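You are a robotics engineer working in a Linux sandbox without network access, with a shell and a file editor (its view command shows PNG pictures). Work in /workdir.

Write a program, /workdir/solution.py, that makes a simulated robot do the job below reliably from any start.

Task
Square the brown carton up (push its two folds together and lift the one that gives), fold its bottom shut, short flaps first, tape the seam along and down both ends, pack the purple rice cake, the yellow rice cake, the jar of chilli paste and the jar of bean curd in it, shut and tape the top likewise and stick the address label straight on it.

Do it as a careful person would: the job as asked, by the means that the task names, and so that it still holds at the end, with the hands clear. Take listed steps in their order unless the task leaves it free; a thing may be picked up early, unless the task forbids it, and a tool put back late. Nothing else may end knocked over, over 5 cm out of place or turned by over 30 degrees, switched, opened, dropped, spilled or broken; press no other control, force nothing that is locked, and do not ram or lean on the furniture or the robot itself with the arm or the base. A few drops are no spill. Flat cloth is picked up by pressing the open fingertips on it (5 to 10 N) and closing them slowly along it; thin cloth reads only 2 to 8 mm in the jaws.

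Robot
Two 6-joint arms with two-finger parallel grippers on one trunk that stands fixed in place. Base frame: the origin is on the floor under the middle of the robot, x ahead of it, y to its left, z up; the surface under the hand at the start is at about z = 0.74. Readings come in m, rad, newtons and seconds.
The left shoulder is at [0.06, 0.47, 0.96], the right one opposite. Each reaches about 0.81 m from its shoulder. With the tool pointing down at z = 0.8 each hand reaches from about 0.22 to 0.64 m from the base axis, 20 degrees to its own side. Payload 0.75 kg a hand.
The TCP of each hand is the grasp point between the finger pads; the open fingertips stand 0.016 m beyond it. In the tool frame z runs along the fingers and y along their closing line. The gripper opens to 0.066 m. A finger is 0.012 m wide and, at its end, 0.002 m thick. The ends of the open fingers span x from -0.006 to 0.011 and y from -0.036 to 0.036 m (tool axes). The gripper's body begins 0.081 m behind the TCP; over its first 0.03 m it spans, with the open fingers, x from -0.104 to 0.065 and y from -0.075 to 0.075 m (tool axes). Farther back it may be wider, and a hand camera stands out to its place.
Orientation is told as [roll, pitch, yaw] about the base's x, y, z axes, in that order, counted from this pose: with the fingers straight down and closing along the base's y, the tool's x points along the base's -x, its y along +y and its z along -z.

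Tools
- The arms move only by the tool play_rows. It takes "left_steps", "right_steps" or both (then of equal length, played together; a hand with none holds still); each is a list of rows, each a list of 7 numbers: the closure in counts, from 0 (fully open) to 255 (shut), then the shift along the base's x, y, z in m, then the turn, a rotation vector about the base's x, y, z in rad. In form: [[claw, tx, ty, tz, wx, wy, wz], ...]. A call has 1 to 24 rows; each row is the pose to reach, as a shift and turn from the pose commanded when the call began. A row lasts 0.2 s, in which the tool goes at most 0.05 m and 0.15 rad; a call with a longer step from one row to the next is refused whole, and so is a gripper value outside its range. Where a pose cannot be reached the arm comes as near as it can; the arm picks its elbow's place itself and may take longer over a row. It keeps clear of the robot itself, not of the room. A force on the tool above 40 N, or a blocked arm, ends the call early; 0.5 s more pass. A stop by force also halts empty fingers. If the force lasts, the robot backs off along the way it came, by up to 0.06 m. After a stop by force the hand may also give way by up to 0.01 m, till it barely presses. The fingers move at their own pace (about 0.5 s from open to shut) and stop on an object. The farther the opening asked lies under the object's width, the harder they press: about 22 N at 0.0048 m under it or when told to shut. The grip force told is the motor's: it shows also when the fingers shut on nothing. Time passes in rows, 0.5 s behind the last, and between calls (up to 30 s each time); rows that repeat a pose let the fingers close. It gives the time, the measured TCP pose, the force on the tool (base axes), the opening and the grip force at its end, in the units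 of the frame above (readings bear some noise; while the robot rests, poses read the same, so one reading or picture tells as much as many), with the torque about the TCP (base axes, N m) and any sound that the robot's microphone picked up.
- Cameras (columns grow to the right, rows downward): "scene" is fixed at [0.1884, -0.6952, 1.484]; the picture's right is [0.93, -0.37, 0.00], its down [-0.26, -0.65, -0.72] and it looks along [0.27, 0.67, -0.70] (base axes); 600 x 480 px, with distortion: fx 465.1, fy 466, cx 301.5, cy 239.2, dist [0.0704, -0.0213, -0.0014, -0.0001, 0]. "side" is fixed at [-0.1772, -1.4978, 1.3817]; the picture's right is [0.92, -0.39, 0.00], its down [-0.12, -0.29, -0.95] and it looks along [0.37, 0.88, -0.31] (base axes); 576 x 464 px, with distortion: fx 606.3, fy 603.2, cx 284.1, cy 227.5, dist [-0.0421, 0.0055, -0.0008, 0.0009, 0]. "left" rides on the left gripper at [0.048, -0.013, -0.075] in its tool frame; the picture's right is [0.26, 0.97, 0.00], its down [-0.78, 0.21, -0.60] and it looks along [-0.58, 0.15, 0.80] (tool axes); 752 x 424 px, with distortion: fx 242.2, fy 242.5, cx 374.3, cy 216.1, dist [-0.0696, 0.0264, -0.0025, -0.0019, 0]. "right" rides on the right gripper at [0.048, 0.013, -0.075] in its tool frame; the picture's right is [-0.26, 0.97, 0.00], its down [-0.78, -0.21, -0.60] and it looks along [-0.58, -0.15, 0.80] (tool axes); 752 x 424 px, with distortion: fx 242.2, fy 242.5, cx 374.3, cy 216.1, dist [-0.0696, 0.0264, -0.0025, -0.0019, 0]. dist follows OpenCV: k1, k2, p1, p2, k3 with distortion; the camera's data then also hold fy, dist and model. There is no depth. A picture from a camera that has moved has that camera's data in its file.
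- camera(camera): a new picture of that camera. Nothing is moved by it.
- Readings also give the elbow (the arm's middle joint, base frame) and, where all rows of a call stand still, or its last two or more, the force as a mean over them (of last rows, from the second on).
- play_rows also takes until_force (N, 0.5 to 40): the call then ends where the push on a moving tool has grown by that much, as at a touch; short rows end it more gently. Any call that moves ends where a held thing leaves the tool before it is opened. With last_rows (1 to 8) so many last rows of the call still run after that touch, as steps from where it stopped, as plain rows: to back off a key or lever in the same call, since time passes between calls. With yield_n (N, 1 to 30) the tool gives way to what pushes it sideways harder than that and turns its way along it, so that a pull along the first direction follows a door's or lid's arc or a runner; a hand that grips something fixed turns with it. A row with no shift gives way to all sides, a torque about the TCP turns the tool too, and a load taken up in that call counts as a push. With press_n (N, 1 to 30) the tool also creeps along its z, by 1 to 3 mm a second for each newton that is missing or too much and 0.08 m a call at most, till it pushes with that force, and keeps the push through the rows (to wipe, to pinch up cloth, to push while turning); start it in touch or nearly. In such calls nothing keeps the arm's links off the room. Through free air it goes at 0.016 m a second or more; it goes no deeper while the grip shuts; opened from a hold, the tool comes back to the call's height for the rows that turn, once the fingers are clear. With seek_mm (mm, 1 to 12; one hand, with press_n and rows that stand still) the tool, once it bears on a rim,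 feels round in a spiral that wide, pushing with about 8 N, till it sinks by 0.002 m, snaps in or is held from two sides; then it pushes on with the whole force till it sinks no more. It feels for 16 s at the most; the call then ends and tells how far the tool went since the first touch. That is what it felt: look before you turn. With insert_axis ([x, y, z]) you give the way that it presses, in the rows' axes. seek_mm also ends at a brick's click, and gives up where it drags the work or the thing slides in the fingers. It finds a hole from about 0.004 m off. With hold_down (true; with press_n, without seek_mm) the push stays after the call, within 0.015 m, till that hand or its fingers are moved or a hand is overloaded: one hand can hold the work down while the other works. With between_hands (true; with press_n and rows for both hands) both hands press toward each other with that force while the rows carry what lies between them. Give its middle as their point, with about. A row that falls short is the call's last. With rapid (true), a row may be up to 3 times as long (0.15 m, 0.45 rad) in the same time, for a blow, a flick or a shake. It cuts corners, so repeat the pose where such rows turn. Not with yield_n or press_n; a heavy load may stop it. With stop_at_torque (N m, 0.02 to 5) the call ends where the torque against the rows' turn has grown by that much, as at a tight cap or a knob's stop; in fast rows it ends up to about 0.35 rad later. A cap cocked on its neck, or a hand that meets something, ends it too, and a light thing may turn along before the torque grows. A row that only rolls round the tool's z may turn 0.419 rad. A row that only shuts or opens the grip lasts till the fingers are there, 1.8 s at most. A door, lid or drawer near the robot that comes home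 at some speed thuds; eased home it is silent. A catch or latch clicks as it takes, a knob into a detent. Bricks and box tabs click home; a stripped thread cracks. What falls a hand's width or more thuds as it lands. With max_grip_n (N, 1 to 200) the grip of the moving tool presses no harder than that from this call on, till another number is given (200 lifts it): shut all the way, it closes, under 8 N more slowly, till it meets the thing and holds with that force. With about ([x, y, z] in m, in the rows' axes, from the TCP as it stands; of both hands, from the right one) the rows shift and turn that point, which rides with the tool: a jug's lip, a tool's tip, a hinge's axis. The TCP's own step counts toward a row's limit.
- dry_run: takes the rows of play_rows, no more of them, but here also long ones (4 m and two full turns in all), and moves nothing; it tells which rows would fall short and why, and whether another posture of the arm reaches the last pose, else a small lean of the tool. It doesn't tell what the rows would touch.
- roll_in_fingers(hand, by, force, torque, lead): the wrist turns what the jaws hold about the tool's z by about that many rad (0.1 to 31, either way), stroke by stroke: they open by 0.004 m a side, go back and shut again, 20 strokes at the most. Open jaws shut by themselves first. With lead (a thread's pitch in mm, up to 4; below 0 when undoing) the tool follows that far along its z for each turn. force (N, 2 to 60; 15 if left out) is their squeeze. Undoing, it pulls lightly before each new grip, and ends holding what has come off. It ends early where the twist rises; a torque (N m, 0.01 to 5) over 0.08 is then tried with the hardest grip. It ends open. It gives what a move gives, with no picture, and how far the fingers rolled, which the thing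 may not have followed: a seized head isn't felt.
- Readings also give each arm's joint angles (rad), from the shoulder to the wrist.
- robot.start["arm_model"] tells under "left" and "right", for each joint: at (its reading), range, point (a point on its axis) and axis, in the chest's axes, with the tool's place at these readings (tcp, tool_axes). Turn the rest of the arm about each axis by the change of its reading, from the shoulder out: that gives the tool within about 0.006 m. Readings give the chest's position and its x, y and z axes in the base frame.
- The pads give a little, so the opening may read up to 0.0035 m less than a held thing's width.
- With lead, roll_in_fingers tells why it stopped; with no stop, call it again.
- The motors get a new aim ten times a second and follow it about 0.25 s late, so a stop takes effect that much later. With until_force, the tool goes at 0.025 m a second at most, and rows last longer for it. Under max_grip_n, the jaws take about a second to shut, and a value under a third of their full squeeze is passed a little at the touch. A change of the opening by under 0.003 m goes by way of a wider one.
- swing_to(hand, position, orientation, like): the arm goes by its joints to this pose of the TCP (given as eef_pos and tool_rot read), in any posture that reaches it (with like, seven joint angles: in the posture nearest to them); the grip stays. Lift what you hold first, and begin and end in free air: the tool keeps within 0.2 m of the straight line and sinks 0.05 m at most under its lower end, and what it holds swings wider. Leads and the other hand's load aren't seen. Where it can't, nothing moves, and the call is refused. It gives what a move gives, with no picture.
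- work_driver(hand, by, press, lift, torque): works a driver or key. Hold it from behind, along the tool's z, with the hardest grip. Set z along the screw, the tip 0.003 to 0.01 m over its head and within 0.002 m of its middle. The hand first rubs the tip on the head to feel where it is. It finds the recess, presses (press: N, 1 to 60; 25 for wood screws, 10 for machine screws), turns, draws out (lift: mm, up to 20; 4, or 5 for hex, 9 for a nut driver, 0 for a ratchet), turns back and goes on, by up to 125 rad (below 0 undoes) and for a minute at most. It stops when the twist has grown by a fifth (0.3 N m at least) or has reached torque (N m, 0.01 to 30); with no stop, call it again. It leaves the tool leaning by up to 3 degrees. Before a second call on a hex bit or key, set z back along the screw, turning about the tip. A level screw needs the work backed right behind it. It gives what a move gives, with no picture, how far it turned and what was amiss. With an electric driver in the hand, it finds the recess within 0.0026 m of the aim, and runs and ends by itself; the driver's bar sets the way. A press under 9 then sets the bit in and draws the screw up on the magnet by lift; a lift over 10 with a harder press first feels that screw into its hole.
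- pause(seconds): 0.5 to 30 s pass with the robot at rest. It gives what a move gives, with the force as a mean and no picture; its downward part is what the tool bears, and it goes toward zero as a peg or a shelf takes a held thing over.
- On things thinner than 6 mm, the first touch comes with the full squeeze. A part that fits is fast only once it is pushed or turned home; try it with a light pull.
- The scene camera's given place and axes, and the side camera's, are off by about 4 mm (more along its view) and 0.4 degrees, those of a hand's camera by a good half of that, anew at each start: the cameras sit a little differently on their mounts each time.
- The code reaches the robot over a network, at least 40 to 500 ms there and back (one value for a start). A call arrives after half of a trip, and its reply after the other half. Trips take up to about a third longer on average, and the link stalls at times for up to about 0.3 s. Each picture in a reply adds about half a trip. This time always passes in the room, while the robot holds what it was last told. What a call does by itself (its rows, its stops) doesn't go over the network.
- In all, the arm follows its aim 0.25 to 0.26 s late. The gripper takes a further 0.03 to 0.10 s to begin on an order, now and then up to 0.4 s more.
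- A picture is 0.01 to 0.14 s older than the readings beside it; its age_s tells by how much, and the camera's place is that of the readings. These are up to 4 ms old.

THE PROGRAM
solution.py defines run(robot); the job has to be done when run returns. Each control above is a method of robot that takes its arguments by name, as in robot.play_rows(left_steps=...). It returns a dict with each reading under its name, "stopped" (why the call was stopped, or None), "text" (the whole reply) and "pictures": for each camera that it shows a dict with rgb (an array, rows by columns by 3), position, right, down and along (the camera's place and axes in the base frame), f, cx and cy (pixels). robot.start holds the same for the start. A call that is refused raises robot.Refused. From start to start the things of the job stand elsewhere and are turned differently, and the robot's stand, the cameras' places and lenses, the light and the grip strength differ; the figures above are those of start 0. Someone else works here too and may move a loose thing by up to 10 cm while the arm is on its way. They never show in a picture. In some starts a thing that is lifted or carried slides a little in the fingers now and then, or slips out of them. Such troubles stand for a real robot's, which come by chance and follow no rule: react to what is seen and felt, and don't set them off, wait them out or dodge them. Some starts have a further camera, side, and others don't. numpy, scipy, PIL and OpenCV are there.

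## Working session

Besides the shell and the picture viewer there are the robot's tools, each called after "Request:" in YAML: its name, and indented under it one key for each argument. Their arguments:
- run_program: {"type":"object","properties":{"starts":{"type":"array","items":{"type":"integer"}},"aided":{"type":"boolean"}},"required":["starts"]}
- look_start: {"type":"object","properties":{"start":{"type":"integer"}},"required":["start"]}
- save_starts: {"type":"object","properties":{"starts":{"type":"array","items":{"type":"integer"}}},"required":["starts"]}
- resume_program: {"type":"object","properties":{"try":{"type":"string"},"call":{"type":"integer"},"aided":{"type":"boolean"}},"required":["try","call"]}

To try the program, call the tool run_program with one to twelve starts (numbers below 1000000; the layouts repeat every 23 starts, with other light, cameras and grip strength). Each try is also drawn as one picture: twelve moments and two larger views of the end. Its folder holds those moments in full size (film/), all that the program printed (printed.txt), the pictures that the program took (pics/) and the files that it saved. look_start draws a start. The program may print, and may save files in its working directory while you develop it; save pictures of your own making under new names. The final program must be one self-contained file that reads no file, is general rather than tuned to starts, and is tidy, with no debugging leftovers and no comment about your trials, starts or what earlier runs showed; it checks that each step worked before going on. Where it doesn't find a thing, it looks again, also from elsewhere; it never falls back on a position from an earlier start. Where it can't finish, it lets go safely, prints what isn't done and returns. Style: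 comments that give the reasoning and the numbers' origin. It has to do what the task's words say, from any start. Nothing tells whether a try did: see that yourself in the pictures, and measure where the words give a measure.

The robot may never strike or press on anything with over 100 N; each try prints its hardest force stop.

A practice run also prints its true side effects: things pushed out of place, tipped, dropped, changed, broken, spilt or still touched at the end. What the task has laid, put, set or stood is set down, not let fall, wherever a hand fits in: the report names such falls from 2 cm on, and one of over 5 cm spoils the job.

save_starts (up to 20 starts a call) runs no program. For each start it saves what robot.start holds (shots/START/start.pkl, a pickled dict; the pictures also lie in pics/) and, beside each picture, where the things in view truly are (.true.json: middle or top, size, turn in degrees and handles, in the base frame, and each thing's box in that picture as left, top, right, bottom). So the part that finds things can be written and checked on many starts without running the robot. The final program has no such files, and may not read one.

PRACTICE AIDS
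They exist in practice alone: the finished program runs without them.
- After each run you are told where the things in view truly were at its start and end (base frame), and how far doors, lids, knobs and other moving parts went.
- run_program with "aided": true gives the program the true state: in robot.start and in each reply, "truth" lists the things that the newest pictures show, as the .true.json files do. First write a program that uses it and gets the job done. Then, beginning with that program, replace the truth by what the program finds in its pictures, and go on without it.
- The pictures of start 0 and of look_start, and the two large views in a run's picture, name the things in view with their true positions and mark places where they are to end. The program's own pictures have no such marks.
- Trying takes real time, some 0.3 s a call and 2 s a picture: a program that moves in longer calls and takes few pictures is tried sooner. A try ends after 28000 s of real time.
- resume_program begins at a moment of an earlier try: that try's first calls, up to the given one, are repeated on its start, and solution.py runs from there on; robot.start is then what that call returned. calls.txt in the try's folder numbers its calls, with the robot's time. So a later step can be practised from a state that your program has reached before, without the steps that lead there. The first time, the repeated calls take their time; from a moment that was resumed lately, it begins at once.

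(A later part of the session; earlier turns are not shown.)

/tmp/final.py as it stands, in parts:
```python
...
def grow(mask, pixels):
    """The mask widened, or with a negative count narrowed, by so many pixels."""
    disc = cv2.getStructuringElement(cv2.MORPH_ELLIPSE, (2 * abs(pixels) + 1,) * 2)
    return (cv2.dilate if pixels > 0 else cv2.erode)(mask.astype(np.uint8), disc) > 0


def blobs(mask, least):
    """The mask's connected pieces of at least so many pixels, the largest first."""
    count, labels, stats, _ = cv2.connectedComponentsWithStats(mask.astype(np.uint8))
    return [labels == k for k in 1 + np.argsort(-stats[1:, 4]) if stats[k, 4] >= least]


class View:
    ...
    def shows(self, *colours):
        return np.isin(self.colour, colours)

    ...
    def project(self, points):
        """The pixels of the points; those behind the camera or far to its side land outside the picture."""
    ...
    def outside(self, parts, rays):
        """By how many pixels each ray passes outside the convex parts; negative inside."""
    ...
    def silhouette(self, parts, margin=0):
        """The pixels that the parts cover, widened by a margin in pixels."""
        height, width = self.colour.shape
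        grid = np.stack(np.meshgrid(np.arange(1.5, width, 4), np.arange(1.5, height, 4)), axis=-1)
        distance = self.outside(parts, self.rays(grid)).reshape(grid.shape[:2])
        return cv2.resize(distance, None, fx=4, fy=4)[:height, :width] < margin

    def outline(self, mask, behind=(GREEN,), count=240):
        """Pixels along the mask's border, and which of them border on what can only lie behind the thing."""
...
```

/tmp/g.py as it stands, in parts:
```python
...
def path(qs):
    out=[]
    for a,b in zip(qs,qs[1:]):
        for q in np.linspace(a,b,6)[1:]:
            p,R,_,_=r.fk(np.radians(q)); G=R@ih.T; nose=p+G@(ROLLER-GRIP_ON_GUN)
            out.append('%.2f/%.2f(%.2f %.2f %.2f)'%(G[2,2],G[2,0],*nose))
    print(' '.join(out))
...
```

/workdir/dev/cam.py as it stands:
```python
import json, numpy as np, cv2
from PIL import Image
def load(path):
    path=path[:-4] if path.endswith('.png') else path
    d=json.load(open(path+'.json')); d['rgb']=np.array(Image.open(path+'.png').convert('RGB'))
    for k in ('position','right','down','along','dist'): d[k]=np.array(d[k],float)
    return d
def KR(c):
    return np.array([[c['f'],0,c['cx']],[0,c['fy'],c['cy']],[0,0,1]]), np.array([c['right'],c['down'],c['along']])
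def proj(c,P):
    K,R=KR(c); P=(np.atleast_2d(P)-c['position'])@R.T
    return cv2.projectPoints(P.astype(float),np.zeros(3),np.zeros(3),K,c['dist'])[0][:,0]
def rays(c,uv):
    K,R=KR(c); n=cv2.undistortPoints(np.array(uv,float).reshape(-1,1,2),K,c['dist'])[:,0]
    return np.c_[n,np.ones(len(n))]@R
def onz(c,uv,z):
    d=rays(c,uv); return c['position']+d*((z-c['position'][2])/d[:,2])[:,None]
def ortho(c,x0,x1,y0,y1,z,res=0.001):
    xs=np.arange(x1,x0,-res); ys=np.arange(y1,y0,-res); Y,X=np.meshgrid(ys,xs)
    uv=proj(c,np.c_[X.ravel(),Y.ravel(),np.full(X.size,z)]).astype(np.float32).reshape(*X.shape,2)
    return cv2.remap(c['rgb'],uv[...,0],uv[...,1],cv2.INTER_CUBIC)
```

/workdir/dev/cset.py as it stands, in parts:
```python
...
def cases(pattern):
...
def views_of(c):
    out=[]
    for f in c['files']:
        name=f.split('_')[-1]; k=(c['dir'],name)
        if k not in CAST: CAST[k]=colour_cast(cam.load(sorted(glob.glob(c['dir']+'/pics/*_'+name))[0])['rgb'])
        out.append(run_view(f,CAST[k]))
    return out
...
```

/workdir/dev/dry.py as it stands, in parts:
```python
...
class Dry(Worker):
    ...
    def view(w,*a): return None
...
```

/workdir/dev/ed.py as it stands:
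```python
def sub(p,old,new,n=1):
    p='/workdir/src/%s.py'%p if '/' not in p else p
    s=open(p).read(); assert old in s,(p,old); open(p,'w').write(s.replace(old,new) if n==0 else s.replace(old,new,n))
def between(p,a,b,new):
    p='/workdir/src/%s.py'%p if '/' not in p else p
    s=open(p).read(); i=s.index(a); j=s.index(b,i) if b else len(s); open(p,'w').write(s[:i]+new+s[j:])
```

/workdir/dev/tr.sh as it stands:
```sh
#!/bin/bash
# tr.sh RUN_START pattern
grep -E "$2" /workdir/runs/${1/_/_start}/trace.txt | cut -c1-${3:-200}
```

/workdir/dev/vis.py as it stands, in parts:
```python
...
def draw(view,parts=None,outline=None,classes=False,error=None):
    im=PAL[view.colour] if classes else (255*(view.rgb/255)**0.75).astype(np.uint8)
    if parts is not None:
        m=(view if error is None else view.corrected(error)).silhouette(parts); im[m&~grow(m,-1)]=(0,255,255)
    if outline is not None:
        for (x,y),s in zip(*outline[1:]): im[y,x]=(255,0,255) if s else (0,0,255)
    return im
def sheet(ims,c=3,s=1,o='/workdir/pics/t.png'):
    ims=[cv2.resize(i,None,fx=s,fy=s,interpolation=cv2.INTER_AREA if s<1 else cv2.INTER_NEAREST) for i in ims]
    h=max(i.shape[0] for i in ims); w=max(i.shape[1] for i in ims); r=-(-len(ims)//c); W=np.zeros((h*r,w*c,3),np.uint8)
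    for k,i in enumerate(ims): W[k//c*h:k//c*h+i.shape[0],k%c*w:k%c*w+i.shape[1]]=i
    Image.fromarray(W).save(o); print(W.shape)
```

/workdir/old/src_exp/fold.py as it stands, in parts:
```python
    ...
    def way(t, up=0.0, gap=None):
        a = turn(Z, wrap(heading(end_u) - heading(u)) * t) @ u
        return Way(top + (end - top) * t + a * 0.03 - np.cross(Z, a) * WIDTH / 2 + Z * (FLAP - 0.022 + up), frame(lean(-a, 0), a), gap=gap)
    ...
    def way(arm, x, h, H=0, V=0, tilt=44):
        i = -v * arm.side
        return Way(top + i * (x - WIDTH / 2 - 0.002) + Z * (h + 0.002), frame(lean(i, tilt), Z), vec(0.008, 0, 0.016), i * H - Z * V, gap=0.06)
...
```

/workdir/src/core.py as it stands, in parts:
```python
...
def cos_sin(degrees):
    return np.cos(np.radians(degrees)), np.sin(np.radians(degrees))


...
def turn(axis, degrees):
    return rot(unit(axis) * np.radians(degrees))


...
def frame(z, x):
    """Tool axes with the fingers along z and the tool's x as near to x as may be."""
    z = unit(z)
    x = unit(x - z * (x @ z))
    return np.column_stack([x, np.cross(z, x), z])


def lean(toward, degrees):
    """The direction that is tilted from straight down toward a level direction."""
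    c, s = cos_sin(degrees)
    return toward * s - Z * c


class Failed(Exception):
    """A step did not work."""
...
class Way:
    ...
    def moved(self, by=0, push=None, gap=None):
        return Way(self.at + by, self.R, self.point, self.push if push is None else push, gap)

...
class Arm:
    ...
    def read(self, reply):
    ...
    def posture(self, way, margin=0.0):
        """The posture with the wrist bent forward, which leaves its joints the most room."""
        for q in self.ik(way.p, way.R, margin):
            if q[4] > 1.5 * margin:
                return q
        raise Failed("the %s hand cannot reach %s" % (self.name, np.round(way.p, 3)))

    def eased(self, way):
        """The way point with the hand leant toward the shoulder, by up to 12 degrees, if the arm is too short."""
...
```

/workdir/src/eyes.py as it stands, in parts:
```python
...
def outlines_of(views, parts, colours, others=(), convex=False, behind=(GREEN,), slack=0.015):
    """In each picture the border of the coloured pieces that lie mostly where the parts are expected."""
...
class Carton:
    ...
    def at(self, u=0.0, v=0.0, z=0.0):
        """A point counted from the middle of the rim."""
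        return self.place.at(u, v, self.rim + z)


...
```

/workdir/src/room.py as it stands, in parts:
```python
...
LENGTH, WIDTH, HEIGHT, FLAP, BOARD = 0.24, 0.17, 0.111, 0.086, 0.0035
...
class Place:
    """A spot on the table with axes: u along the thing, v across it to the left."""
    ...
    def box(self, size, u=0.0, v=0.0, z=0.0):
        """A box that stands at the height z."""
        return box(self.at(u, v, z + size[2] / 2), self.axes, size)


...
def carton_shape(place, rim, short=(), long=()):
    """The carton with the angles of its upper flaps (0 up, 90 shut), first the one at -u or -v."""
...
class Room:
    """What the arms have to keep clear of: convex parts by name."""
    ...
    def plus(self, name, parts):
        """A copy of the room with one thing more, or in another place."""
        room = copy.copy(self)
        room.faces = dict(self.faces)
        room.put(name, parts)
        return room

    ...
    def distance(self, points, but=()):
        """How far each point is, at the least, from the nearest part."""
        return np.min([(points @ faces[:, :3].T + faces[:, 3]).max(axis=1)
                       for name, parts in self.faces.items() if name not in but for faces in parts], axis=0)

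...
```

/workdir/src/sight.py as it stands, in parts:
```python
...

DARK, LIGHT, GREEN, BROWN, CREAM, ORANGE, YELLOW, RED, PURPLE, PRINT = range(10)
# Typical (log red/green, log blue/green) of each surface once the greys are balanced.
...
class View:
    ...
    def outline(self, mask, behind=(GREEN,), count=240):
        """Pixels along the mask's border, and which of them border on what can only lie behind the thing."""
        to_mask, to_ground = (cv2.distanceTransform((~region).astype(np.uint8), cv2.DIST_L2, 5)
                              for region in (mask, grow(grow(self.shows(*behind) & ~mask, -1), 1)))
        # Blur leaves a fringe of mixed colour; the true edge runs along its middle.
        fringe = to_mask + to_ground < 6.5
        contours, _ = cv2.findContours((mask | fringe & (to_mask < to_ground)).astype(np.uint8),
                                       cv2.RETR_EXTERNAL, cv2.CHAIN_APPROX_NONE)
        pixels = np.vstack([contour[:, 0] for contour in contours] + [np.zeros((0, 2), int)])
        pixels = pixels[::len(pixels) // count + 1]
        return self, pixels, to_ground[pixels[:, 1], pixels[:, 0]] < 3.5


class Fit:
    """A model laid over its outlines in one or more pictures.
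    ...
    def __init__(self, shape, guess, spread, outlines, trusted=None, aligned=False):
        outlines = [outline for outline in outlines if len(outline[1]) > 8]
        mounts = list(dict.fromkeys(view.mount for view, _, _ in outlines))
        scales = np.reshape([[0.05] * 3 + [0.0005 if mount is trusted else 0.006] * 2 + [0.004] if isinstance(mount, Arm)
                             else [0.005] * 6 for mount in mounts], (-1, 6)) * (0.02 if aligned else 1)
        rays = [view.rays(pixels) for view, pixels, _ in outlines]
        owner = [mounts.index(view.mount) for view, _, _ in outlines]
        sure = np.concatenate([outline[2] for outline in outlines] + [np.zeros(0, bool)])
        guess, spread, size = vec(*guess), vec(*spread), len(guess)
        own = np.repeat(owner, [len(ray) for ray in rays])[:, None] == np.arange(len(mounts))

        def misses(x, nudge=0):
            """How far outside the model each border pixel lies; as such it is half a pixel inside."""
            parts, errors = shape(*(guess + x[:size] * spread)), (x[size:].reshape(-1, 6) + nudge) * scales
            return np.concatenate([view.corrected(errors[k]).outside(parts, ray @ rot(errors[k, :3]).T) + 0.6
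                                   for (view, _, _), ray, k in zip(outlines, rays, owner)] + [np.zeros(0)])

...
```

View /workdir/pics/t.png

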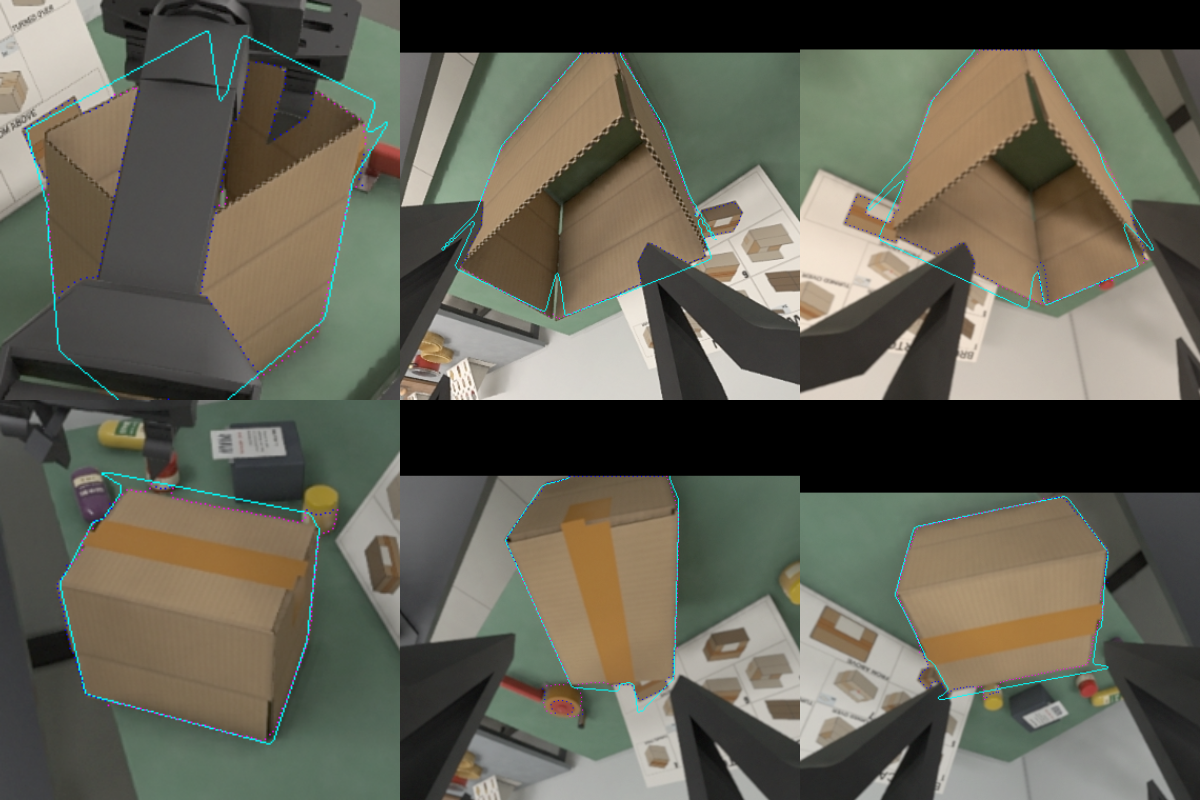

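```bash
cd /workdir; cat > dev/cbench.py <<'E'
import sys; sys.path[:0]=['/workdir/dev','/workdir/src']
from cset import *
from multiprocessing import Pool
def sheared(rim):
    def shape(x,y,yaw,*a):
        P=Place(x,y,yaw); parts=carton_shape(P,rim,a[:2],a[2:4])
        return [p+np.outer((p-P.centre)@P.v,P.u)*np.tan(np.radians(a[4])) for p in parts] if len(a)>4 else parts
    return shape
def truth_of(c):
    down=c['stage'] in('square','stand','bottom') or c['stage']=='survey'; A=c['A']; f=c['fit']
    P=Place(*f[:3]); front=P.at(c['err'][0]/1e3,c['err'][1]/1e3-0.085); Q=Place(*front[:2],f[2]+c['err'][2])
    lw=A.get('lw',A.get('rw',180-A.get('bw',90))); sh=(90-lw)*(1 if down else -1); Q=Q.moved(0.085*np.sin(np.radians(sh)),0.085)
    keys=('lbf','rbf','fbf','bbf') if down else ('rtf','ltf','ftf','btf')
    return vec(*Q.values,*[A.get(k,f[3+i]) for i,k in enumerate(keys)],sh),UPSIDE_DOWN if down else UPRIGHT
def tips(v,rim):
    P=Place(*v[:3]); out=[]
    for inward,half,a in((P.u,LENGTH/2,v[3]),(-P.u,LENGTH/2,v[4]),(P.v,WIDTH/2,v[5]),(-P.v,WIDTH/2,v[6])):
        out.append(P.at(z=rim)-inward*half-lean(-inward,a)*FLAP)
    return np.array(out)
def bench(method,pattern='07[2-7]*',every=1):
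    global M; M=method
    cs=[c for c in cases(pattern) if len(c['files'])==3 and len(c['fit'])==7 and abs(c['err'][1])<100][::every]
    with Pool(2) as p: R=p.map(one,list(enumerate(cs)))
    E=np.array([r[0] for r in R]); print(method.__name__,len(E),'tip err med %.1f p90 %.1f >10: %d >15: %d'%(np.median(E[:,0]),np.percentile(E[:,0],90),(E[:,0]>10).sum(),(E[:,0]>15).sum()),'| centre med %.1f p90 %.1f >10: %d'%(np.median(E[:,1]),np.percentile(E[:,1],90),(E[:,1]>10).sum()),'agree med %.2f p5 %.2f'%(np.median(E[:,2]),np.percentile(E[:,2],5)))
    return cs,R
def one(kc):
    k,c=kc; t,rim=truth_of(c); rng=np.random.default_rng(k); g=t+rng.normal(size=8)*(0.012,0.012,4,4,4,4,4,0); g[7]=0
    for i in range(3,7):
        if t[i]>85: g[i]=90
    f=M(views_of(c),g,rim); v=f.values
    return (np.linalg.norm(tips(v,rim)-tips(t,rim),axis=1).max()*1e3,np.linalg.norm(v[:2]-t[:2])*1e3,f.agreement),v,t
def worst(cs,R,n=8):
    for k in np.argsort([-r[0][0] for r in R])[:n]: print(cs[k]['run'],cs[k]['t'],cs[k]['stage'],np.round(R[k][0],2),((R[k][1]-R[k][2][:len(R[k][1])])*([1e3,1e3]+[1]*(len(R[k][1])-2))).round(),R[k][2][3:].round())
def old(V,g,rim):
    s=sheared(rim); return Fit(s,g[:7],(0.02,0.02,5,8,8,8,8),outlines_of(V,s(*g[:7]),(BROWN,ORANGE)))
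def shear(V,g,rim):
    s=sheared(rim); return Fit(s,g,(0.02,0.02,5,8,8,8,8,3),outlines_of(V,s(*g),(BROWN,ORANGE)))
def light(V,g,rim):
    s=sheared(rim); return Fit(s,g,(0.02,0.02,5,8,8,8,8,3),outlines_of(V,s(*g),(BROWN,ORANGE),behind=(GREEN,LIGHT,CREAM)))
if __name__=='__main__':
    for m in sys.argv[1:]: worst(*bench(globals()[m],every=2),5)
E
time OMP_NUM_THREADS=1 python3 dev/cbench.py old shear light
```

```text
old 134 tip err med 9.1 p90 20.7 >10: 52 >15: 32 | centre med 4.0 p90 7.5 >10: 3 agree med 0.85 p5 0.71
077_start12 206 square [42.83 13.02  0.75] [ -4. -12.   0.  -0. -20.  -3.  -4.] [-1.  1.  0.  0.  0.]
077_start1 244 square [36.92  7.69  0.78] [  2.  -8.   2.   5. -19.  -2. -16.] [ 1.  0. -1.  1.  5.]
076_start14 434 stand [34.45  9.49  0.61] [  7.   6.   1. -19.  -0.   3.  -6.] [-0. 33. -1. -1.  3.]
072_start1 431 bottom [31.22  4.03  0.9 ] [ -2.   4.   1.  -3.  -2.   4. -20.] [93. 92. 53. 53.  2.]
074_start12 307 stand [29.34  1.78  0.85] [ 0.  2.  1. -4. -1. 19. -2.] [94. 91.  0.  0. -1.]
shear 134 tip err med 9.0 p90 22.9 >10: 52 >15: 27 | centre med 3.6 p90 6.7 >10: 3 agree med 0.87 p5 0.71
077_start12 206 square [44.24 14.9   0.75] [ -4. -14.   0.  -1. -20.  -3.  -4.  -0.] [-1.  1.  0.  0.  0.]
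076_start14 434 stand [36.3  15.57  0.66] [ 12.   9.   0. -17.  -2.   3.  -6.   2.] [-0. 33. -1. -1.  3.]
077_start1 244 square [34.38  3.82  0.8 ] [  0.  -4.   1.   4. -20.  -2. -14.  -2.] [ 1.  0. -1.  1.  5.]
076_start14 709 stand [29.92  5.53  0.79] [  5.   2.  -1. -18.  -1.   8.   0.   0.] [-1. 33. -1. -1.  4.]
074_start12 307 stand [29.43  1.    0.85] [ 1.  1.  1. -4. -1. 19. -2.  1.] [94. 91.  0.  0. -1.]
light 134 tip err med 9.0 p90 19.1 >10: 47 >15: 23 | centre med 5.2 p90 8.8 >10: 7 agree med 0.85 p5 0.72
077_start12 206 square [42.1  11.74  0.72] [ -2. -12.  -0.  -1. -20.  -4.  -2.  -1.] [-1.  1.  0.  0.  0.]
076_start14 434 stand [39.83 18.55  0.64] [ 11.  15.   0. -16.  -2.   3.  -4.   1.] [-0. 33. -1. -1.  3.]
076_start14 709 stand [31.57 10.71  0.71] [  8.   7.  -1. -16.  -2.   8.  -1.   0.] [-1. 33. -1. -1.  4.]
077_start6 185 stand [28.61  6.16  0.76] [  6.  -1.   1.  -4. -18.   2.  -2.   0.] [1. 1. 0. 0. 2.]
076_start14 268 stand [27.5  12.31  0.79] [  8.   9.  -0. -12.  -2.  -2.  -2.   0.] [-0. 32. -0. -1.  4.]
real	2m0.892s
user	3m44.235s
sys	0m9.888s
```

```bash
cd /workdir; cat > /tmp/v2.py <<'E'
import sys; sys.path[:0]=['/workdir/dev','/workdir/src']
from cbench import *
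def ridge(view,parts,thr=0.004):
    L=np.log(view.rgb[...,:2].astype(np.float32).mean(axis=2)+8)
    L=cv2.GaussianBlur(L,(0,0),0.6)
    gy,gx=np.gradient(L); a,b,c=(cv2.GaussianBlur(m,(0,0),1.6) for m in (gx*gx,gy*gy,gx*gy))
    small=np.sqrt(np.maximum((a+b)/2-np.hypot((a-b)/2,c),0))
    card=cv2.GaussianBlur(view.shows(BROWN,ORANGE).astype(np.float32),(0,0),2)>0.5
    return small,card
if __name__=='__main__':
  ims=[]
  for c in [c for c in cases('07[67]*') if (c['run'],c['t']) in (('077_start12',206),('077_start1',244),('077_start6',340))]:
    for v in views_of(c):
        t,rim=truth_of(c); s,card=ridge(v,None); x,y=v.project(Place(*t[:3]).at(z=rim+0.03))[0].astype(int); w=110 if v.mount=='scene' else 170
        im=np.dstack([np.clip(s*4000,0,255)]*3).astype(np.uint8); im[~card,:2]//=3; im[...,0]=np.maximum(im[...,0],card*40)
        im=cv2.copyMakeBorder(im,200,200,200,200,0)[y+200-w:y+200+w,x+200-w:x+200+w]; ims.append(cv2.resize(im,(340,340)))
  sheet(ims,3,1)
E
python3 /tmp/v2.py
```

```text
(1020, 1020, 3)
```

View /workdir/pics/t.png

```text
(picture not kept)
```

```bash
cd /workdir; python3 - <<'E'
import sys; sys.path.insert(0,'dev')
from ed import *
sub('sight',"""        \"\"\"Pixels along the mask's border, and which of them border on what can only lie behind the thing.\"\"\"""",
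"""        \"\"\"Pixels along the mask's border, which of them border on what can only lie behind the thing,
        and the choice of a model's parts that they outline.\"\"\"""")
sub('sight',"""        return self, pixels, to_ground[pixels[:, 1], pixels[:, 0]] < 3.5
""","""        return self, pixels, to_ground[pixels[:, 1], pixels[:, 0]] < 3.5, list

    def cut_edges(self, within, count=80):
        \"\"\"The same for the ends of a carton's flaps. They show the corrugation, which has contrast in all directions.\"\"\"
        rows, columns = np.gradient(self.light)
        a, b, c = (cv2.GaussianBlur(product, (0, 0), 1.6) for product in (rows * rows, columns * columns, rows * columns))
        contrast = np.sqrt(np.maximum((a + b) / 2 - np.hypot((a - b) / 2, c), 0))
        least = max(THR, REL * np.median(contrast[within]))
        pixels = np.argwhere(within & (contrast > least) & (contrast > 0.8 * cv2.dilate(contrast, np.ones((5, 5)))))[:, ::-1]
        pixels = pixels[::max(len(pixels) // count + 1, 4)]
        return self, pixels, np.ones(len(pixels), bool), lambda parts: [flap[1::2] for flap in parts[1:]]
""")
sub('sight',"DARK, LIGHT, GREEN,","THR, REL = 0.018, 3\nDARK, LIGHT, GREEN,")
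sub('sight',"for view, _, _ in outlines))","for view, *_ in outlines))")
sub('sight',"for view, pixels, _ in outlines]","for view, pixels, *_ in outlines]")
sub('sight',"[mounts.index(view.mount) for view, _, _ in outlines]","[mounts.index(view.mount) for view, *_ in outlines]")
sub('sight',"outside(parts, ray @ rot(errors[k, :3]).T) + 0.6\n                                   for (view, _, _), ray, k","outside(choice(parts), ray @ rot(errors[k, :3]).T) + 0.6\n                                   for (view, _, _, choice), ray, k")
s=open('dev/vis.py').read().replace("zip(*outline[1:])","zip(*outline[1:3])"); open('dev/vis.py','w').write(s)
s=open('dev/cbench.py').read()
s=s.replace("if __name__","""def cuts_of(V,parts,slack=0.025):
    out=[]
    for v in V:
        d=np.linalg.norm(np.vstack(parts).mean(axis=0)-v.position)
        near=v.silhouette([p[1::2] for p in parts[1:]],slack*v.f/d)
        card=blobs(grow(grow(grow(v.shows(BROWN,ORANGE),2),-8),6),1500)
        if card and (np.any(card,axis=0)&near).any(): out.append(v.cut_edges(np.any(card,axis=0)&near))
    return out
def cuts(V,g,rim):
    s=sheared(rim); return Fit(s,g,(0.02,0.02,5,8,8,8,8,3),outlines_of(V,s(*g),(BROWN,ORANGE))+cuts_of(V,s(*g),0.04))
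def cutsl(V,g,rim):
    s=sheared(rim); return Fit(s,g,(0.02,0.02,5,8,8,8,8,3),outlines_of(V,s(*g),(BROWN,ORANGE),behind=(GREEN,LIGHT,CREAM))+cuts_of(V,s(*g),0.04))
if __name__""")
open('dev/cbench.py','w').write(s)
E
time OMP_NUM_THREADS=1 python3 dev/cbench.py cuts cutsl
```

```text
cuts 134 tip err med 8.5 p90 20.0 >10: 46 >15: 21 | centre med 5.3 p90 8.5 >10: 2 agree med 0.83 p5 0.68
072_start11 560 bottom [39.7   4.06  0.62] [  4.   2.  -0.  -1.  -9. -14.  26.   0.] [92. 92. 90. 90.  2.]
076_start12 513 bottom [35.28  4.44  0.66] [ -4.   1.  -0.  -4. -24.  -4.   5.   0.] [94. 93. 90. 90.  2.]
072_start4 427 bottom [33.16  9.42  0.66] [ -2.   9.   1.  -2. -22.   5. -13.  -0.] [92. 92. 90. 90.  2.]
072_start16 495 bottom [27.85  0.68  0.66] [ -1.  -0.  -0.  -5. -12. -19.   3.  -0.] [92. 94. 90. 90.  2.]
072_start4 586 bottom [27.63  7.47  0.58] [ -6.   4.   0.  -5. -18.   0.   2.  -1.] [92. 92. 90. 90.  2.]
cutsl 134 tip err med 9.8 p90 18.6 >10: 64 >15: 21 | centre med 6.7 p90 10.3 >10: 17 agree med 0.82 p5 0.67
072_start11 560 bottom [41.71  4.72  0.64] [  4.   3.  -0.  -1.  -7. -14.  27.  -0.] [92. 92. 90. 90.  2.]
072_start4 427 bottom [32.86  6.14  0.68] [ -1.   6.   0.  -2. -22.  10.  -4.  -1.] [92. 92. 90. 90.  2.]
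072_start4 586 bottom [28.81  3.41  0.59] [ -3.   2.  -0.  -5. -19.  -0.  -0.  -1.] [92. 92. 90. 90.  2.]
073_start12 683 bottom [27.32  1.62  0.75] [ -1.  -1.  -1.  -3. -18. -10.  14.  -0.] [92. 92. 90. 90.  2.]
072_start16 495 bottom [24.33  1.74  0.65] [  0.   2.  -0.  -5. -12. -16.   5.  -0.] [92. 94. 90. 90.  2.]
real	2m12.576s
user	4m4.292s
sys	0m9.254s
```

```bash
cd /workdir; cat > /tmp/v3.py <<'E'
import sys; sys.path[:0]=['/workdir/dev','/workdir/src']
from cbench import *
import room
def geo(kc):
    k,c=kc; t,rim=truth_of(c); V=views_of(c); P=Place(*t[:3])
    def shape(dr,df,ds,dl,dw):
        parts=[P.box((LENGTH+BOARD+dl,WIDTH+BOARD+dw,rim+dr))]
        for inward,half,size,hinge,angles,F in((P.u,LENGTH/2+dl/2,WIDTH-0.006+dw,rim-0.004+dr,t[3:5],FLAP+ds),(P.v,WIDTH/2+dw/2,LENGTH-0.002+dl,rim+dr,t[5:7],FLAP+df)):
            for inward,angle in zip((inward,-inward),angles):
                along=-lean(-inward,angle); parts.append(box(P.at(z=hinge)-inward*half+along*F/2,frame(along,inward),(BOARD,size,F)))
        return [p+np.outer((p-P.centre)@P.v,P.u)*np.tan(np.radians(t[7])) for p in parts]
    g=np.zeros(5); f=Fit(shape,g,(1e-5,0.005,0.005,0.005,0.005),outlines_of(V,shape(*g),(BROWN,ORANGE))+cuts_of(V,shape(*g),0.02))
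    z=np.zeros(6)
    return np.r_[f.values*1e3,f.agreement,np.concatenate([np.r_[np.degrees(e[:3]),e[3:]*1e3] for e in [next((e for m,e in f.errors.items() if getattr(m,'name',m)==n),z) for n in('scene','left','right')]])]
cs=[c for c in cases('07[2-7]*') if len(c['files'])==3 and len(c['fit'])==7 and abs(c['err'][1])<100]
for name,sel in(('down open',[c for c in cs if c['stage'] in('square','stand') and max(c['fit'][3:])<20]),('up open',[c for c in cs if c['stage'] in('tape1','over','pack') and max(c['fit'][3:])<20])):
    with Pool(2) as p: R=np.array(p.map(geo,list(enumerate(sel[::2]))))
    print(name,len(R),'\n med',np.median(R,0).round(2),'\n sd',R.std(0).round(1))
E
time OMP_NUM_THREADS=1 python3 /tmp/v3.py
```

```text
down open 25 
 med [ 0.    1.1  -0.55  2.09  1.05  0.91 -0.15  0.07 -0.06 -1.19 -1.49  1.35  0.61 -0.56 -0.91 -0.41  0.75 -1.89  2.14  1.43 -1.29 -2.9   1.47  0.  ] 
 sd [0.  1.6 1.2 1.3 2.  0.  0.1 0.2 0.1 1.3 2.2 2.1 1.6 1.8 1.9 3.1 3.4 2.5 1.9 1.3 2.6 2.4 2.6 2. ]
up open 20 
 med [-0.    0.16 -0.04  0.79  1.02  0.87 -0.11  0.06  0.02 -0.07 -0.07  1.13 -0.14 -0.29 -0.72  0.78 -2.51 -1.49  0.25 -0.37 -0.55 -1.94  0.06  1.52] 
 sd [0.  1.2 1.2 1.5 1.1 0.  0.1 0.1 0.1 1.4 1.2 2.  1.6 1.2 1.4 2.6 3.6 2.  1.4 1.4 1.5 2.5 2.5 1.4]
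real	0m24.200s
user	0m43.091s
sys	0m1.973s
```

```bash
cd /workdir; python3 - <<'E'
s=open('dev/cbench.py').read()
s=s.replace("    return cs,R\n","""    T=np.array([r[2] for r in R]); D=np.array([r[1][:7]-r[2][:7] for r in R])*([1e3,1e3]+[1]*5)
    for name,m in(('open',T[:,3:7].max(1)<40),('shorts',(T[:,3:5].min(1)>70)&(T[:,5:7].max(1)<30)),('half',(T[:,5:7].min(1)>30)&(T[:,5:7].max(1)<70)),('shut',T[:,5:7].min(1)>70)):
        if m.any(): print('  ',name,m.sum(),'tip med %.1f p90 %.1f max %.0f'%(np.median(E[m,0]),np.percentile(E[m,0],90),E[m,0].max()),'mean',D[m].mean(0).round(1),'sd',D[m].std(0).round(1),'agree %.2f min %.2f'%(np.median(E[m,2]),E[m,2].min()))
    return cs,R
""").replace("worst(*bench(globals()[m],every=2),5)","bench(globals()[m],every=2)")
s=s.replace("if __name__","""def spreads(g): return (0.02,0.02,5,*np.where(g[3:7]>80,1,8),3)
def cuts2(V,g,rim):
    s=sheared(rim); O=outlines_of(V,s(*g),(BROWN,ORANGE))
    if g[5:7].min()<80: O+=cuts_of(V,s(*g),0.04)
    return Fit(s,g,spreads(g),O)
def shear2(V,g,rim):
    s=sheared(rim); return Fit(s,g,spreads(g),outlines_of(V,s(*g),(BROWN,ORANGE)))
if __name__""")
open('dev/cbench.py','w').write(s)
E
time OMP_NUM_THREADS=1 python3 dev/cbench.py shear2 cuts2
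```

```text
shear2 134 tip err med 7.8 p90 22.9 >10: 42 >15: 24 | centre med 3.7 p90 6.7 >10: 3 agree med 0.87 p5 0.71
   open 57 tip med 10.3 p90 25.5 max 44 mean [ 2.8  1.3  0.2 -3.5 -4.9 -1.9 -2.6] sd [2.8 3.2 0.7 4.5 5.2 3.5 3.3] agree 0.87 min 0.66
   shorts 23 tip med 8.0 p90 14.8 max 29 mean [ 2.2  0.1  0.4 -3.1 -2.2  1.3 -1.2] sd [2.6 2.6 0.6 1.8 1.5 5.3 1.3] agree 0.85 min 0.64
   half 16 tip med 8.4 p90 14.3 max 27 mean [ 0.1  2.   0.  -1.7 -1.6  0.4 -2.6] sd [2.5 2.2 0.5 2.6 2.2 2.5 5. ] agree 0.88 min 0.73
   shut 34 tip med 6.1 p90 9.0 max 11 mean [-0.9  0.2 -0.  -2.5 -1.8  0.  -0. ] sd [2.1 3.2 0.8 2.  1.3 0.  0. ] agree 0.85 min 0.71
cuts2 134 tip err med 7.5 p90 10.4 >10: 19 >15: 2 | centre med 5.4 p90 8.4 >10: 3 agree med 0.83 p5 0.72
   open 57 tip med 7.9 p90 10.7 max 23 mean [ 3.9  3.1  0.2 -0.6 -1.3 -0.3 -1.2] sd [2.8 2.9 0.5 1.  1.9 1.1 1.6] agree 0.85 min 0.72
   shorts 23 tip med 8.3 p90 10.0 max 13 mean [ 3.6  2.4  0.3 -2.8 -2.2 -0.8 -0.9] sd [2.9 3.  0.5 1.6 1.4 1.  1. ] agree 0.80 min 0.68
   half 16 tip med 8.0 p90 11.2 max 12 mean [ 1.6  5.4  0.  -1.6 -1.7 -0.5  0.6] sd [2.1 2.3 0.5 2.6 2.  0.7 0.5] agree 0.86 min 0.76
   shut 34 tip med 6.1 p90 9.0 max 11 mean [-0.9  0.2 -0.  -2.5 -1.8  0.  -0. ] sd [2.1 3.2 0.8 2.  1.3 0.  0. ] agree 0.85 min 0.71
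real	1m47.977s
user	3m22.006s
sys	0m7.805s
```

```bash
cd /workdir; dev/tr.sh 077_12 'spread|drag| carton \[' 200 | tail -22; echo; dev/tr.sh 077_6 'spread| carton \[' 200 | head -12; echo;  dev/tr.sh 077_1 'stand_on' 200
```

```text
   4 find flat carton [  0.27  -0.16 -83.22] err -4,10,1 597/0.98
  93 find flat carton [  0.44  -0.15 -95.02]  408/0.97
  96 find flat carton [  0.44  -0.15 -95.27] err 0,5,-0 452/0.95
 133 carton [ 0.441 -0.133] [-92.  25.] 318/0.85 true u-1 v5 yaw-1 tilt0 bbf=0 btf=0 bw=154 fbf=0 lbf=0 lw=26 rbf=-0 rtf=0 rw=26
 178 carton [ 0.438 -0.146] [-92.  92.] 289/0.81 true u-2 v5 yaw1 tilt0 bbf=0 btf=0 bw=88 lbf=0 ltf=0 lw=92 rbf=-0 rtf=0 rw=92
 206 carton [ 0.399 -0.079] [-90.  -4.  -3.   1.  -4.] 362/0.96 true u2 v1 yaw-1 tilt90 bbf=0 bw=90 fbf=0 lbf=-1 ltf=0 lw=90 rbf=1 rtf=0 rw=90
 208 carton [ 0.399 -0.08 ] [-90.  -3.  -4.   1.  -3.] 371/0.95 true u2 v0 yaw-1 tilt90 bbf=0 bw=90 fbf=0 lbf=-1 ltf=0 lw=90 rbf=1 rtf=0 rw=90
 214 #136 spread_long_flaps:96 l p334.5,-79.7,1043.5 e1,0,-2 F2,0,2 w0 | r p466.4,-80.2,1044.3 e1,0,-1 F-3,-3,-2 w0
 215 #137 spread_long_flaps:97 l p337.3,-82.7,1016.3 e3,-3,16 F1,2,12 w0 | r p465.8,-80.4,997.2 e1,-1,-3 F1,1,1 w0
 215 (spread_long_flaps:97) the left hand is held up on its way
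 226 carton [ 0.39  -0.077] [-95.  -5.  -4.   1.  -3.] 358/0.91 true u2 v-1 yaw-1 tilt90 bbf=0 bw=90 fbf=0 lbf=-1 ltf=0 lw=90 rbf=1 rtf=0 rw=90
 231 #149 spread_long_flaps:96 l p325.8,-71.4,1043.5 e1,0,-2 F1,0,2 w0 | r p458.0,-84.3,1044.4 e2,-1,-1 F-3,-3,-2 w0
 232 #150 spread_long_flaps:97 l p326.5,-71.3,1004.4 e2,0,4 F1,-1,4 w0 | r p456.3,-85.3,995.3 e0,-2,-5 F-1,-1,0 w0
 233 #151 spread_long_flaps:97 l p326.6,-71.4,1003.3 e2,0,3 F1,2,8 w0 | r p454.2,-82.7,997.8 e-2,0,-2 F-1,-2,-1 w0
 234 #152 spread_long_flaps:97 l p327.3,-72.1,1003.8 e3,-1,4 F2,1,12 w0 | r p456.3,-82.3,1001.6 e0,1,1 F-2,-3,-1 w0
 235 #153 spread_long_flaps:97 l p323.5,-71.5,1003.0 e-1,0,3 F1,2,12 w0
 240 #154 spread_long_flaps:98 l p242.8,-63.9,957.8 e-10,1,-10 F1,-1,0 w0 | r p530.8,-90.8,969.7 e3,-2,2 F-4,-3,-1 w0
 241 #155 spread_long_flaps:99 l p272.7,-66.1,1027.9 e-5,1,-14 F0,0,-2 w0 | r p501.0,-83.8,1039.2 e-2,3,-3 F-3,-1,-2 w0

   5 find flat carton [  0.48  -0.19 -92.27] err -1,6,-0 790/0.95
  70 find flat carton [  0.45  -0.13 -89.86] err -2,6,0 445/0.98
  74 find flat carton [  0.45  -0.13 -90.  ] err -5,0,-0 399/0.83
 109 carton [ 0.449 -0.126] [-90.  27.] 382/0.83 true u2 v2 yaw-1 tilt0 bbf=0 btf=-0 bw=153 fbf=0 lbf=0 ltf=0 lw=27 rbf=0 rw=27
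 152 carton [ 0.443 -0.139] [-92.  92.] 269/0.75 true u0 v1 yaw1 tilt0 bbf=0 btf=-0 bw=87 lbf=0 ltf=0 lw=93 rbf=0 rtf=-0 rw=93
 183 carton [ 0.398 -0.078] [-91.  -4.  -4.  -1.  -3.] 381/0.92 true u0 v-2 yaw-1 tilt90 bbf=0 bw=92 fbf=0 lbf=1 ltf=0 lw=88 rbf=1 rtf=-0 rw=88
 185 carton [ 0.399 -0.079] [-91.  -6.  -4.  -1.  -4.] 337/0.91 true u-1 v-4 yaw-1 tilt90 bbf=0 bw=92 fbf=0 lbf=1 ltf=0 lw=88 rbf=1 rtf=-0 rw=88
 191 #114 spread_long_flaps:96 l p333.4,-76.5,1043.6 e1,1,-2 F0,-1,2 w0 | r p468.4,-81.0,1045.9 e2,0,0 F-3,-3,0 w0
 192 #115 spread_long_flaps:97 l p334.1,-78.0,1007.7 e2,0,7 F1,1,7 w0 | r p467.7,-82.4,998.0 e1,-2,-2 F1,1,0 w0
 193 #116 spread_long_flaps:97 l p333.1,-78.4,1007.1 e1,-1,7 F-3,4,8 w0 | r p466.5,-80.0,997.2 e0,1,-3 F2,1,0 w0
 194 #117 spread_long_flaps:97 l p335.8,-78.1,1007.7 e4,0,7 F0,3,12 w0 | r p465.9,-80.9,999.1 e-1,0,-1 F2,2,-2 w0
 195 #118 spread_long_flaps:97 l p333.6,-78.1,1006.8 e1,0,6 F0,3,16 w0

 222 #145 stand_on_its_top:235 l p238.1,11.8,962.3 e-1,2,-4 F1,-3,0 w50 | r p209.4,-227.7,966.9 e2,0,0 F0,1,1 w50
 224 #146 stand_on_its_top:236 l p318.6,2.3,833.7 e0,3,-1 F1,0,0 w50 | r p287.4,-238.8,834.8 e1,-1,0 F0,0,2 w50
 225 #147 stand_on_its_top:236 l p319.2,0.0,834.6 e1,0,0 F-1,3,2 w50
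 230 #148 stand_on_its_top:238 l p318.3,-2.6,834.7 e0,-2,0 F-1,2,0 w4 | r p287.7,-239.5,833.4 e1,-1,-2 F1,2,1 w4
 231 #149 stand_on_its_top:239 r p287.7,-239.1,833.2 e1,-1,-2 F0,1,2 w3
 236 #150 stand_on_its_top:241 l p396.5,42.7,1006.6 e7,3,6 F0,3,1 w4 | r p392.5,-197.3,1010.2 e3,3,9 F-3,-1,4 w3
 237 #151 stand_on_its_top:243 r p390.9,-197.0,1010.9 e1,3,10 F-3,-2,6 w4
 238 #152 stand_on_its_top:245 l p394.1,42.4,982.2 e4,2,5 F4,-4,5 w4 | r p391.2,-198.9,1002.6 e1,1,26 F2,0,28 w4
 240 #153 stand_on_its_top:246 l p393.7,43.4,979.0 e4,3,2 F2,-2,1 w30 | r p393.0,-198.9,1002.4 e3,1,25 F3,0,28 w30
 241 #154 stand_on_its_top:247 l p366.8,40.3,1050.5 e0,0,-2 F0,0,-1 w30 | r p421.3,-200.6,1053.4 e2,-1,3 F-4,-2,-1 w30
```

```bash
cd /workdir; cat > /tmp/s1.py <<'E'
import sys,pickle; sys.path[:0]=['/workdir/dev','/workdir/src']
from fold import *
st=pickle.load(open('shots/0/start.pkl','rb'))
for name,side in(('left',-1),('right',1)):
    arm=Arm(name,st); res=[]
    for phi,ln,roll in itertools.product((-20,-10,0,10,20),range(20,56,5),range(0,360,15)):
        worst=1; mq=9
        try:
            for P in (Place(0.39,-0.08,-90),Place(0.41,-0.1,-80),Place(0.37,-0.1,-100),Place(0.39,-0.14,-90),Place(0.41,-0.06,-98)):
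                out=P.v*side; d=turn(Z,phi)@(P.u*arm.side); R=frame(lean(d,ln),d)@turn(Z,roll); q0=None
                for ang,up in((-15,0.045),(-15,0),(0,0),(30,0),(60,0)):
                    c,s=cos_sin(ang); way=arm.eased(Way(P.at(0,side*(WIDTH/2-0.006),UPSIDE_DOWN+up-BOARD)+(Z*c+out*s)*0.068,R,FINGERTIP))
                    q=arm.posture(way,0.08)
                    if q0 is not None and np.abs(q-q0).max()>1.0: raise Failed('')
                    q0=q; mq=min(mq,q[4])
                    if up==0 and P.yaw==-90 and P.centre[1]==-0.08:
                        room=Room().plus('c',carton_shape(P,UPSIDE_DOWN,(0,0),(-max(ang,0),)*2))
                        B=np.vstack([HAND_BALLS,FINGER_BALLS[2:],FINGER_BALLS[2:]*(1,-1,1,1)])
                        worst=min(worst,(room.distance(way.p+B[:,:3]@way.R.T)-B[:,3]).min())
            res.append((round(worst*1e3),phi,ln,roll,round(np.degrees(mq))))
        except Failed: pass
    res.sort(reverse=True); print(name,len(res))
    for phi in(-20,-10,0,10,20): print('  ',[r for r in res if r[1]==phi][:7])
E
python3 /tmp/s1.py
```

```text
left 634
   [(7, -20, 35, 330, 59), (7, -20, 35, 195, 59), (6, -20, 35, 180, 59), (6, -20, 35, 120, 59), (5, -20, 35, 210, 59), (5, -20, 35, 135, 59), (4, -20, 45, 330, 47)]
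   [(8, -10, 30, 345, 58), (8, -10, 30, 150, 58), (7, -10, 30, 240, 58), (7, -10, 30, 225, 58), (7, -10, 30, 195, 58), (7, -10, 30, 165, 58), (7, -10, 30, 135, 58)]
   [(9, 0, 25, 300, 62), (9, 0, 25, 285, 62), (9, 0, 25, 120, 62), (9, 0, 25, 105, 62), (8, 0, 25, 165, 62), (8, 0, 25, 150, 62), (8, 0, 25, 135, 62)]
   [(10, 10, 25, 165, 58), (9, 10, 25, 195, 58), (9, 10, 25, 180, 58), (9, 10, 25, 150, 58), (9, 10, 25, 15, 58), (8, 10, 30, 180, 51), (8, 10, 30, 165, 51)]
   [(10, 20, 25, 180, 56), (9, 20, 25, 195, 56), (9, 20, 25, 165, 56), (8, 20, 30, 180, 48), (8, 20, 25, 225, 56), (8, 20, 25, 210, 56), (8, 20, 25, 150, 56)]
right 800
   [(12, -20, 20, 315, 66), (12, -20, 20, 300, 66), (12, -20, 20, 285, 66), (12, -20, 20, 270, 66), (12, -20, 20, 255, 66), (12, -20, 20, 240, 66), (12, -20, 20, 135, 66)]
   [(12, -10, 20, 300, 68), (12, -10, 20, 285, 68), (12, -10, 20, 120, 68), (12, -10, 20, 105, 68), (11, -10, 20, 270, 68), (11, -10, 20, 90, 68), (10, -10, 25, 315, 62)]
   [(10, 0, 20, 300, 72), (10, 0, 20, 120, 72), (9, 0, 25, 300, 66), (9, 0, 25, 285, 66), (9, 0, 25, 120, 66), (9, 0, 25, 105, 66), (9, 0, 20, 345, 72)]
   [(10, 10, 25, 345, 71), (10, 10, 25, 165, 71), (10, 10, 20, 345, 75), (10, 10, 20, 330, 75), (10, 10, 20, 300, 75), (10, 10, 20, 165, 75), (10, 10, 20, 150, 75)]
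   [(8, 20, 30, 180, 74), (8, 20, 30, 0, 74), (7, 20, 30, 345, 74), (7, 20, 30, 195, 74), (7, 20, 30, 165, 74), (7, 20, 30, 15, 74), (6, 20, 30, 330, 74)]
```

```bash
cd /workdir; sed -i 's/itertools.product((-20,-10,0,10,20),range(20,56,5),range(0,360,15))/itertools.product((0,),(27,),range(0,360,15))/; s/    for phi in(-20.*/    print(sorted((r[3],r[0],r[4]) for r in res))/' /tmp/s1.py; python3 /tmp/s1.py; dev/tr.sh 077_14 'find|pick|route' 170 | sed -n '8,40p'
```

```text
left 21
[(0, 7, 58), (15, 6, 58), (30, 5, 58), (45, 5, 58), (60, 6, 58), (75, 6, 58), (90, 7, 58), (105, 8, 58), (120, 8, 58), (135, 8, 58), (150, 8, 58), (165, 7, 58), (180, 7, 58), (195, 6, 58), (210, 5, 58), (225, 5, 58), (240, 6, 58), (255, 6, 58), (270, 7, 58), (285, 8, 58), (300, 8, 58)]
right 21
[(0, 7, 64), (15, 6, 64), (30, 5, 64), (90, 7, 64), (105, 8, 64), (120, 8, 64), (135, 8, 64), (150, 8, 64), (165, 7, 64), (180, 7, 64), (195, 6, 64), (210, 5, 64), (225, 5, 64), (240, 6, 64), (255, 6, 64), (270, 7, 64), (285, 8, 64), (300, 8, 64), (315, 8, 64), (330, 8, 64), (345, 7, 64)]
   5 find label feeder [ 0.56  0.17 21.26] err 0,-5,-5 449/0.81
  20 #8 pick:105 l p322.7,112.3,830.7 e0,1,0 F0,0,1 w66
  20 find purple rice cake [ 0.29  0.11 16.43] err -6,-4,3 135/1.00
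  22 #10 pick:113 l p301.4,113.6,809.7 e0,2,-1 F0,0,2 w66
  23 #11 pick:113 l p300.5,112.6,809.9 e-1,1,-1 F-1,0,0 w66
  25 #12 pick:114 l p299.1,114.2,759.6 e-2,2,-1 F-1,2,3 w66
  26 #13 pick:115 l p299.3,113.8,759.3 e-2,2,-2 F0,1,6 w49
  28 #14 pick:120 l p301.0,111.1,809.8 e0,-1,-1 F0,0,-4 w49
  47 #21 pick:105 l p576.5,61.2,825.3 e-2,0,0 F1,0,1 w66
  47 find jar of bean curd NOT FOUND [  0.562   0.059 147.   ]
  51 #23 find_again:217 l p579.0,39.5,737.4 e-1,-1,-3 F0,0,-2 w66
  51 find jar of bean curd [ 0.56  0.06 -1.57] err 6,0,0 114/0.98
  53 #26 find_again:217 l p563.7,57.2,736.1 e-1,-3,-4 F4,-4,0 w66
  53 find jar of bean curd [0.56 0.06 1.52] err 5,-1,0 111/0.99
  55 #29 find_again:217 l p563.0,61.8,735.6 e-1,2,-4 F-1,0,-1 w66
  55 find jar of bean curd [0.57 0.06 0.4 ] err 6,0,0 112/0.99
  57 #32 find_again:217 l p564.5,60.2,740.5 e0,0,0 F-2,3,-2 w66
  57 find jar of bean curd [0.57 0.06 1.17] err 7,0,0 114/0.99
  59 #35 find_again:217 l p565.5,59.6,741.2 e0,-1,1 F-1,0,1 w66
  59 find jar of bean curd [0.56 0.06 1.1 ] err 6,-1,0 111/1.00
  59 (pick:124) the jar of bean curd could not be gripped
  68 #44 find_again:217 l p564.3,59.2,735.1 e0,0,-5 F4,-4,0 w66
  68 find jar of bean curd [0.56 0.06 0.41] err 6,0,0 113/1.00
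  70 #47 find_again:217 l p564.2,59.6,735.0 e-1,0,-5 F3,-4,0 w66
  70 find jar of bean curd [0.57 0.06 0.35] err 6,0,0 111/0.98
  71 #50 find_again:217 l p563.6,60.2,735.0 e-2,0,-5 F1,-1,-1 w66
  71 find jar of bean curd [0.57 0.06 1.77] err 6,0,0 111/0.97
  73 #53 find_again:217 l p563.5,60.5,735.5 e-2,1,-5 F-2,2,-1 w66
  73 find jar of bean curd [0.57 0.06 1.93] err 6,-1,0 113/0.99
  75 #56 find_again:217 l p564.8,59.6,738.2 e-1,0,-2 F-1,2,-1 w66
  75 find jar of bean curd [0.56 0.06 0.3 ] err 6,-1,0 107/0.99
  75 (pick:124) the jar of bean curd could not be gripped
  84 #65 find_again:217 l p565.1,63.1,735.2 e0,4,-5 F4,-4,0 w66
```

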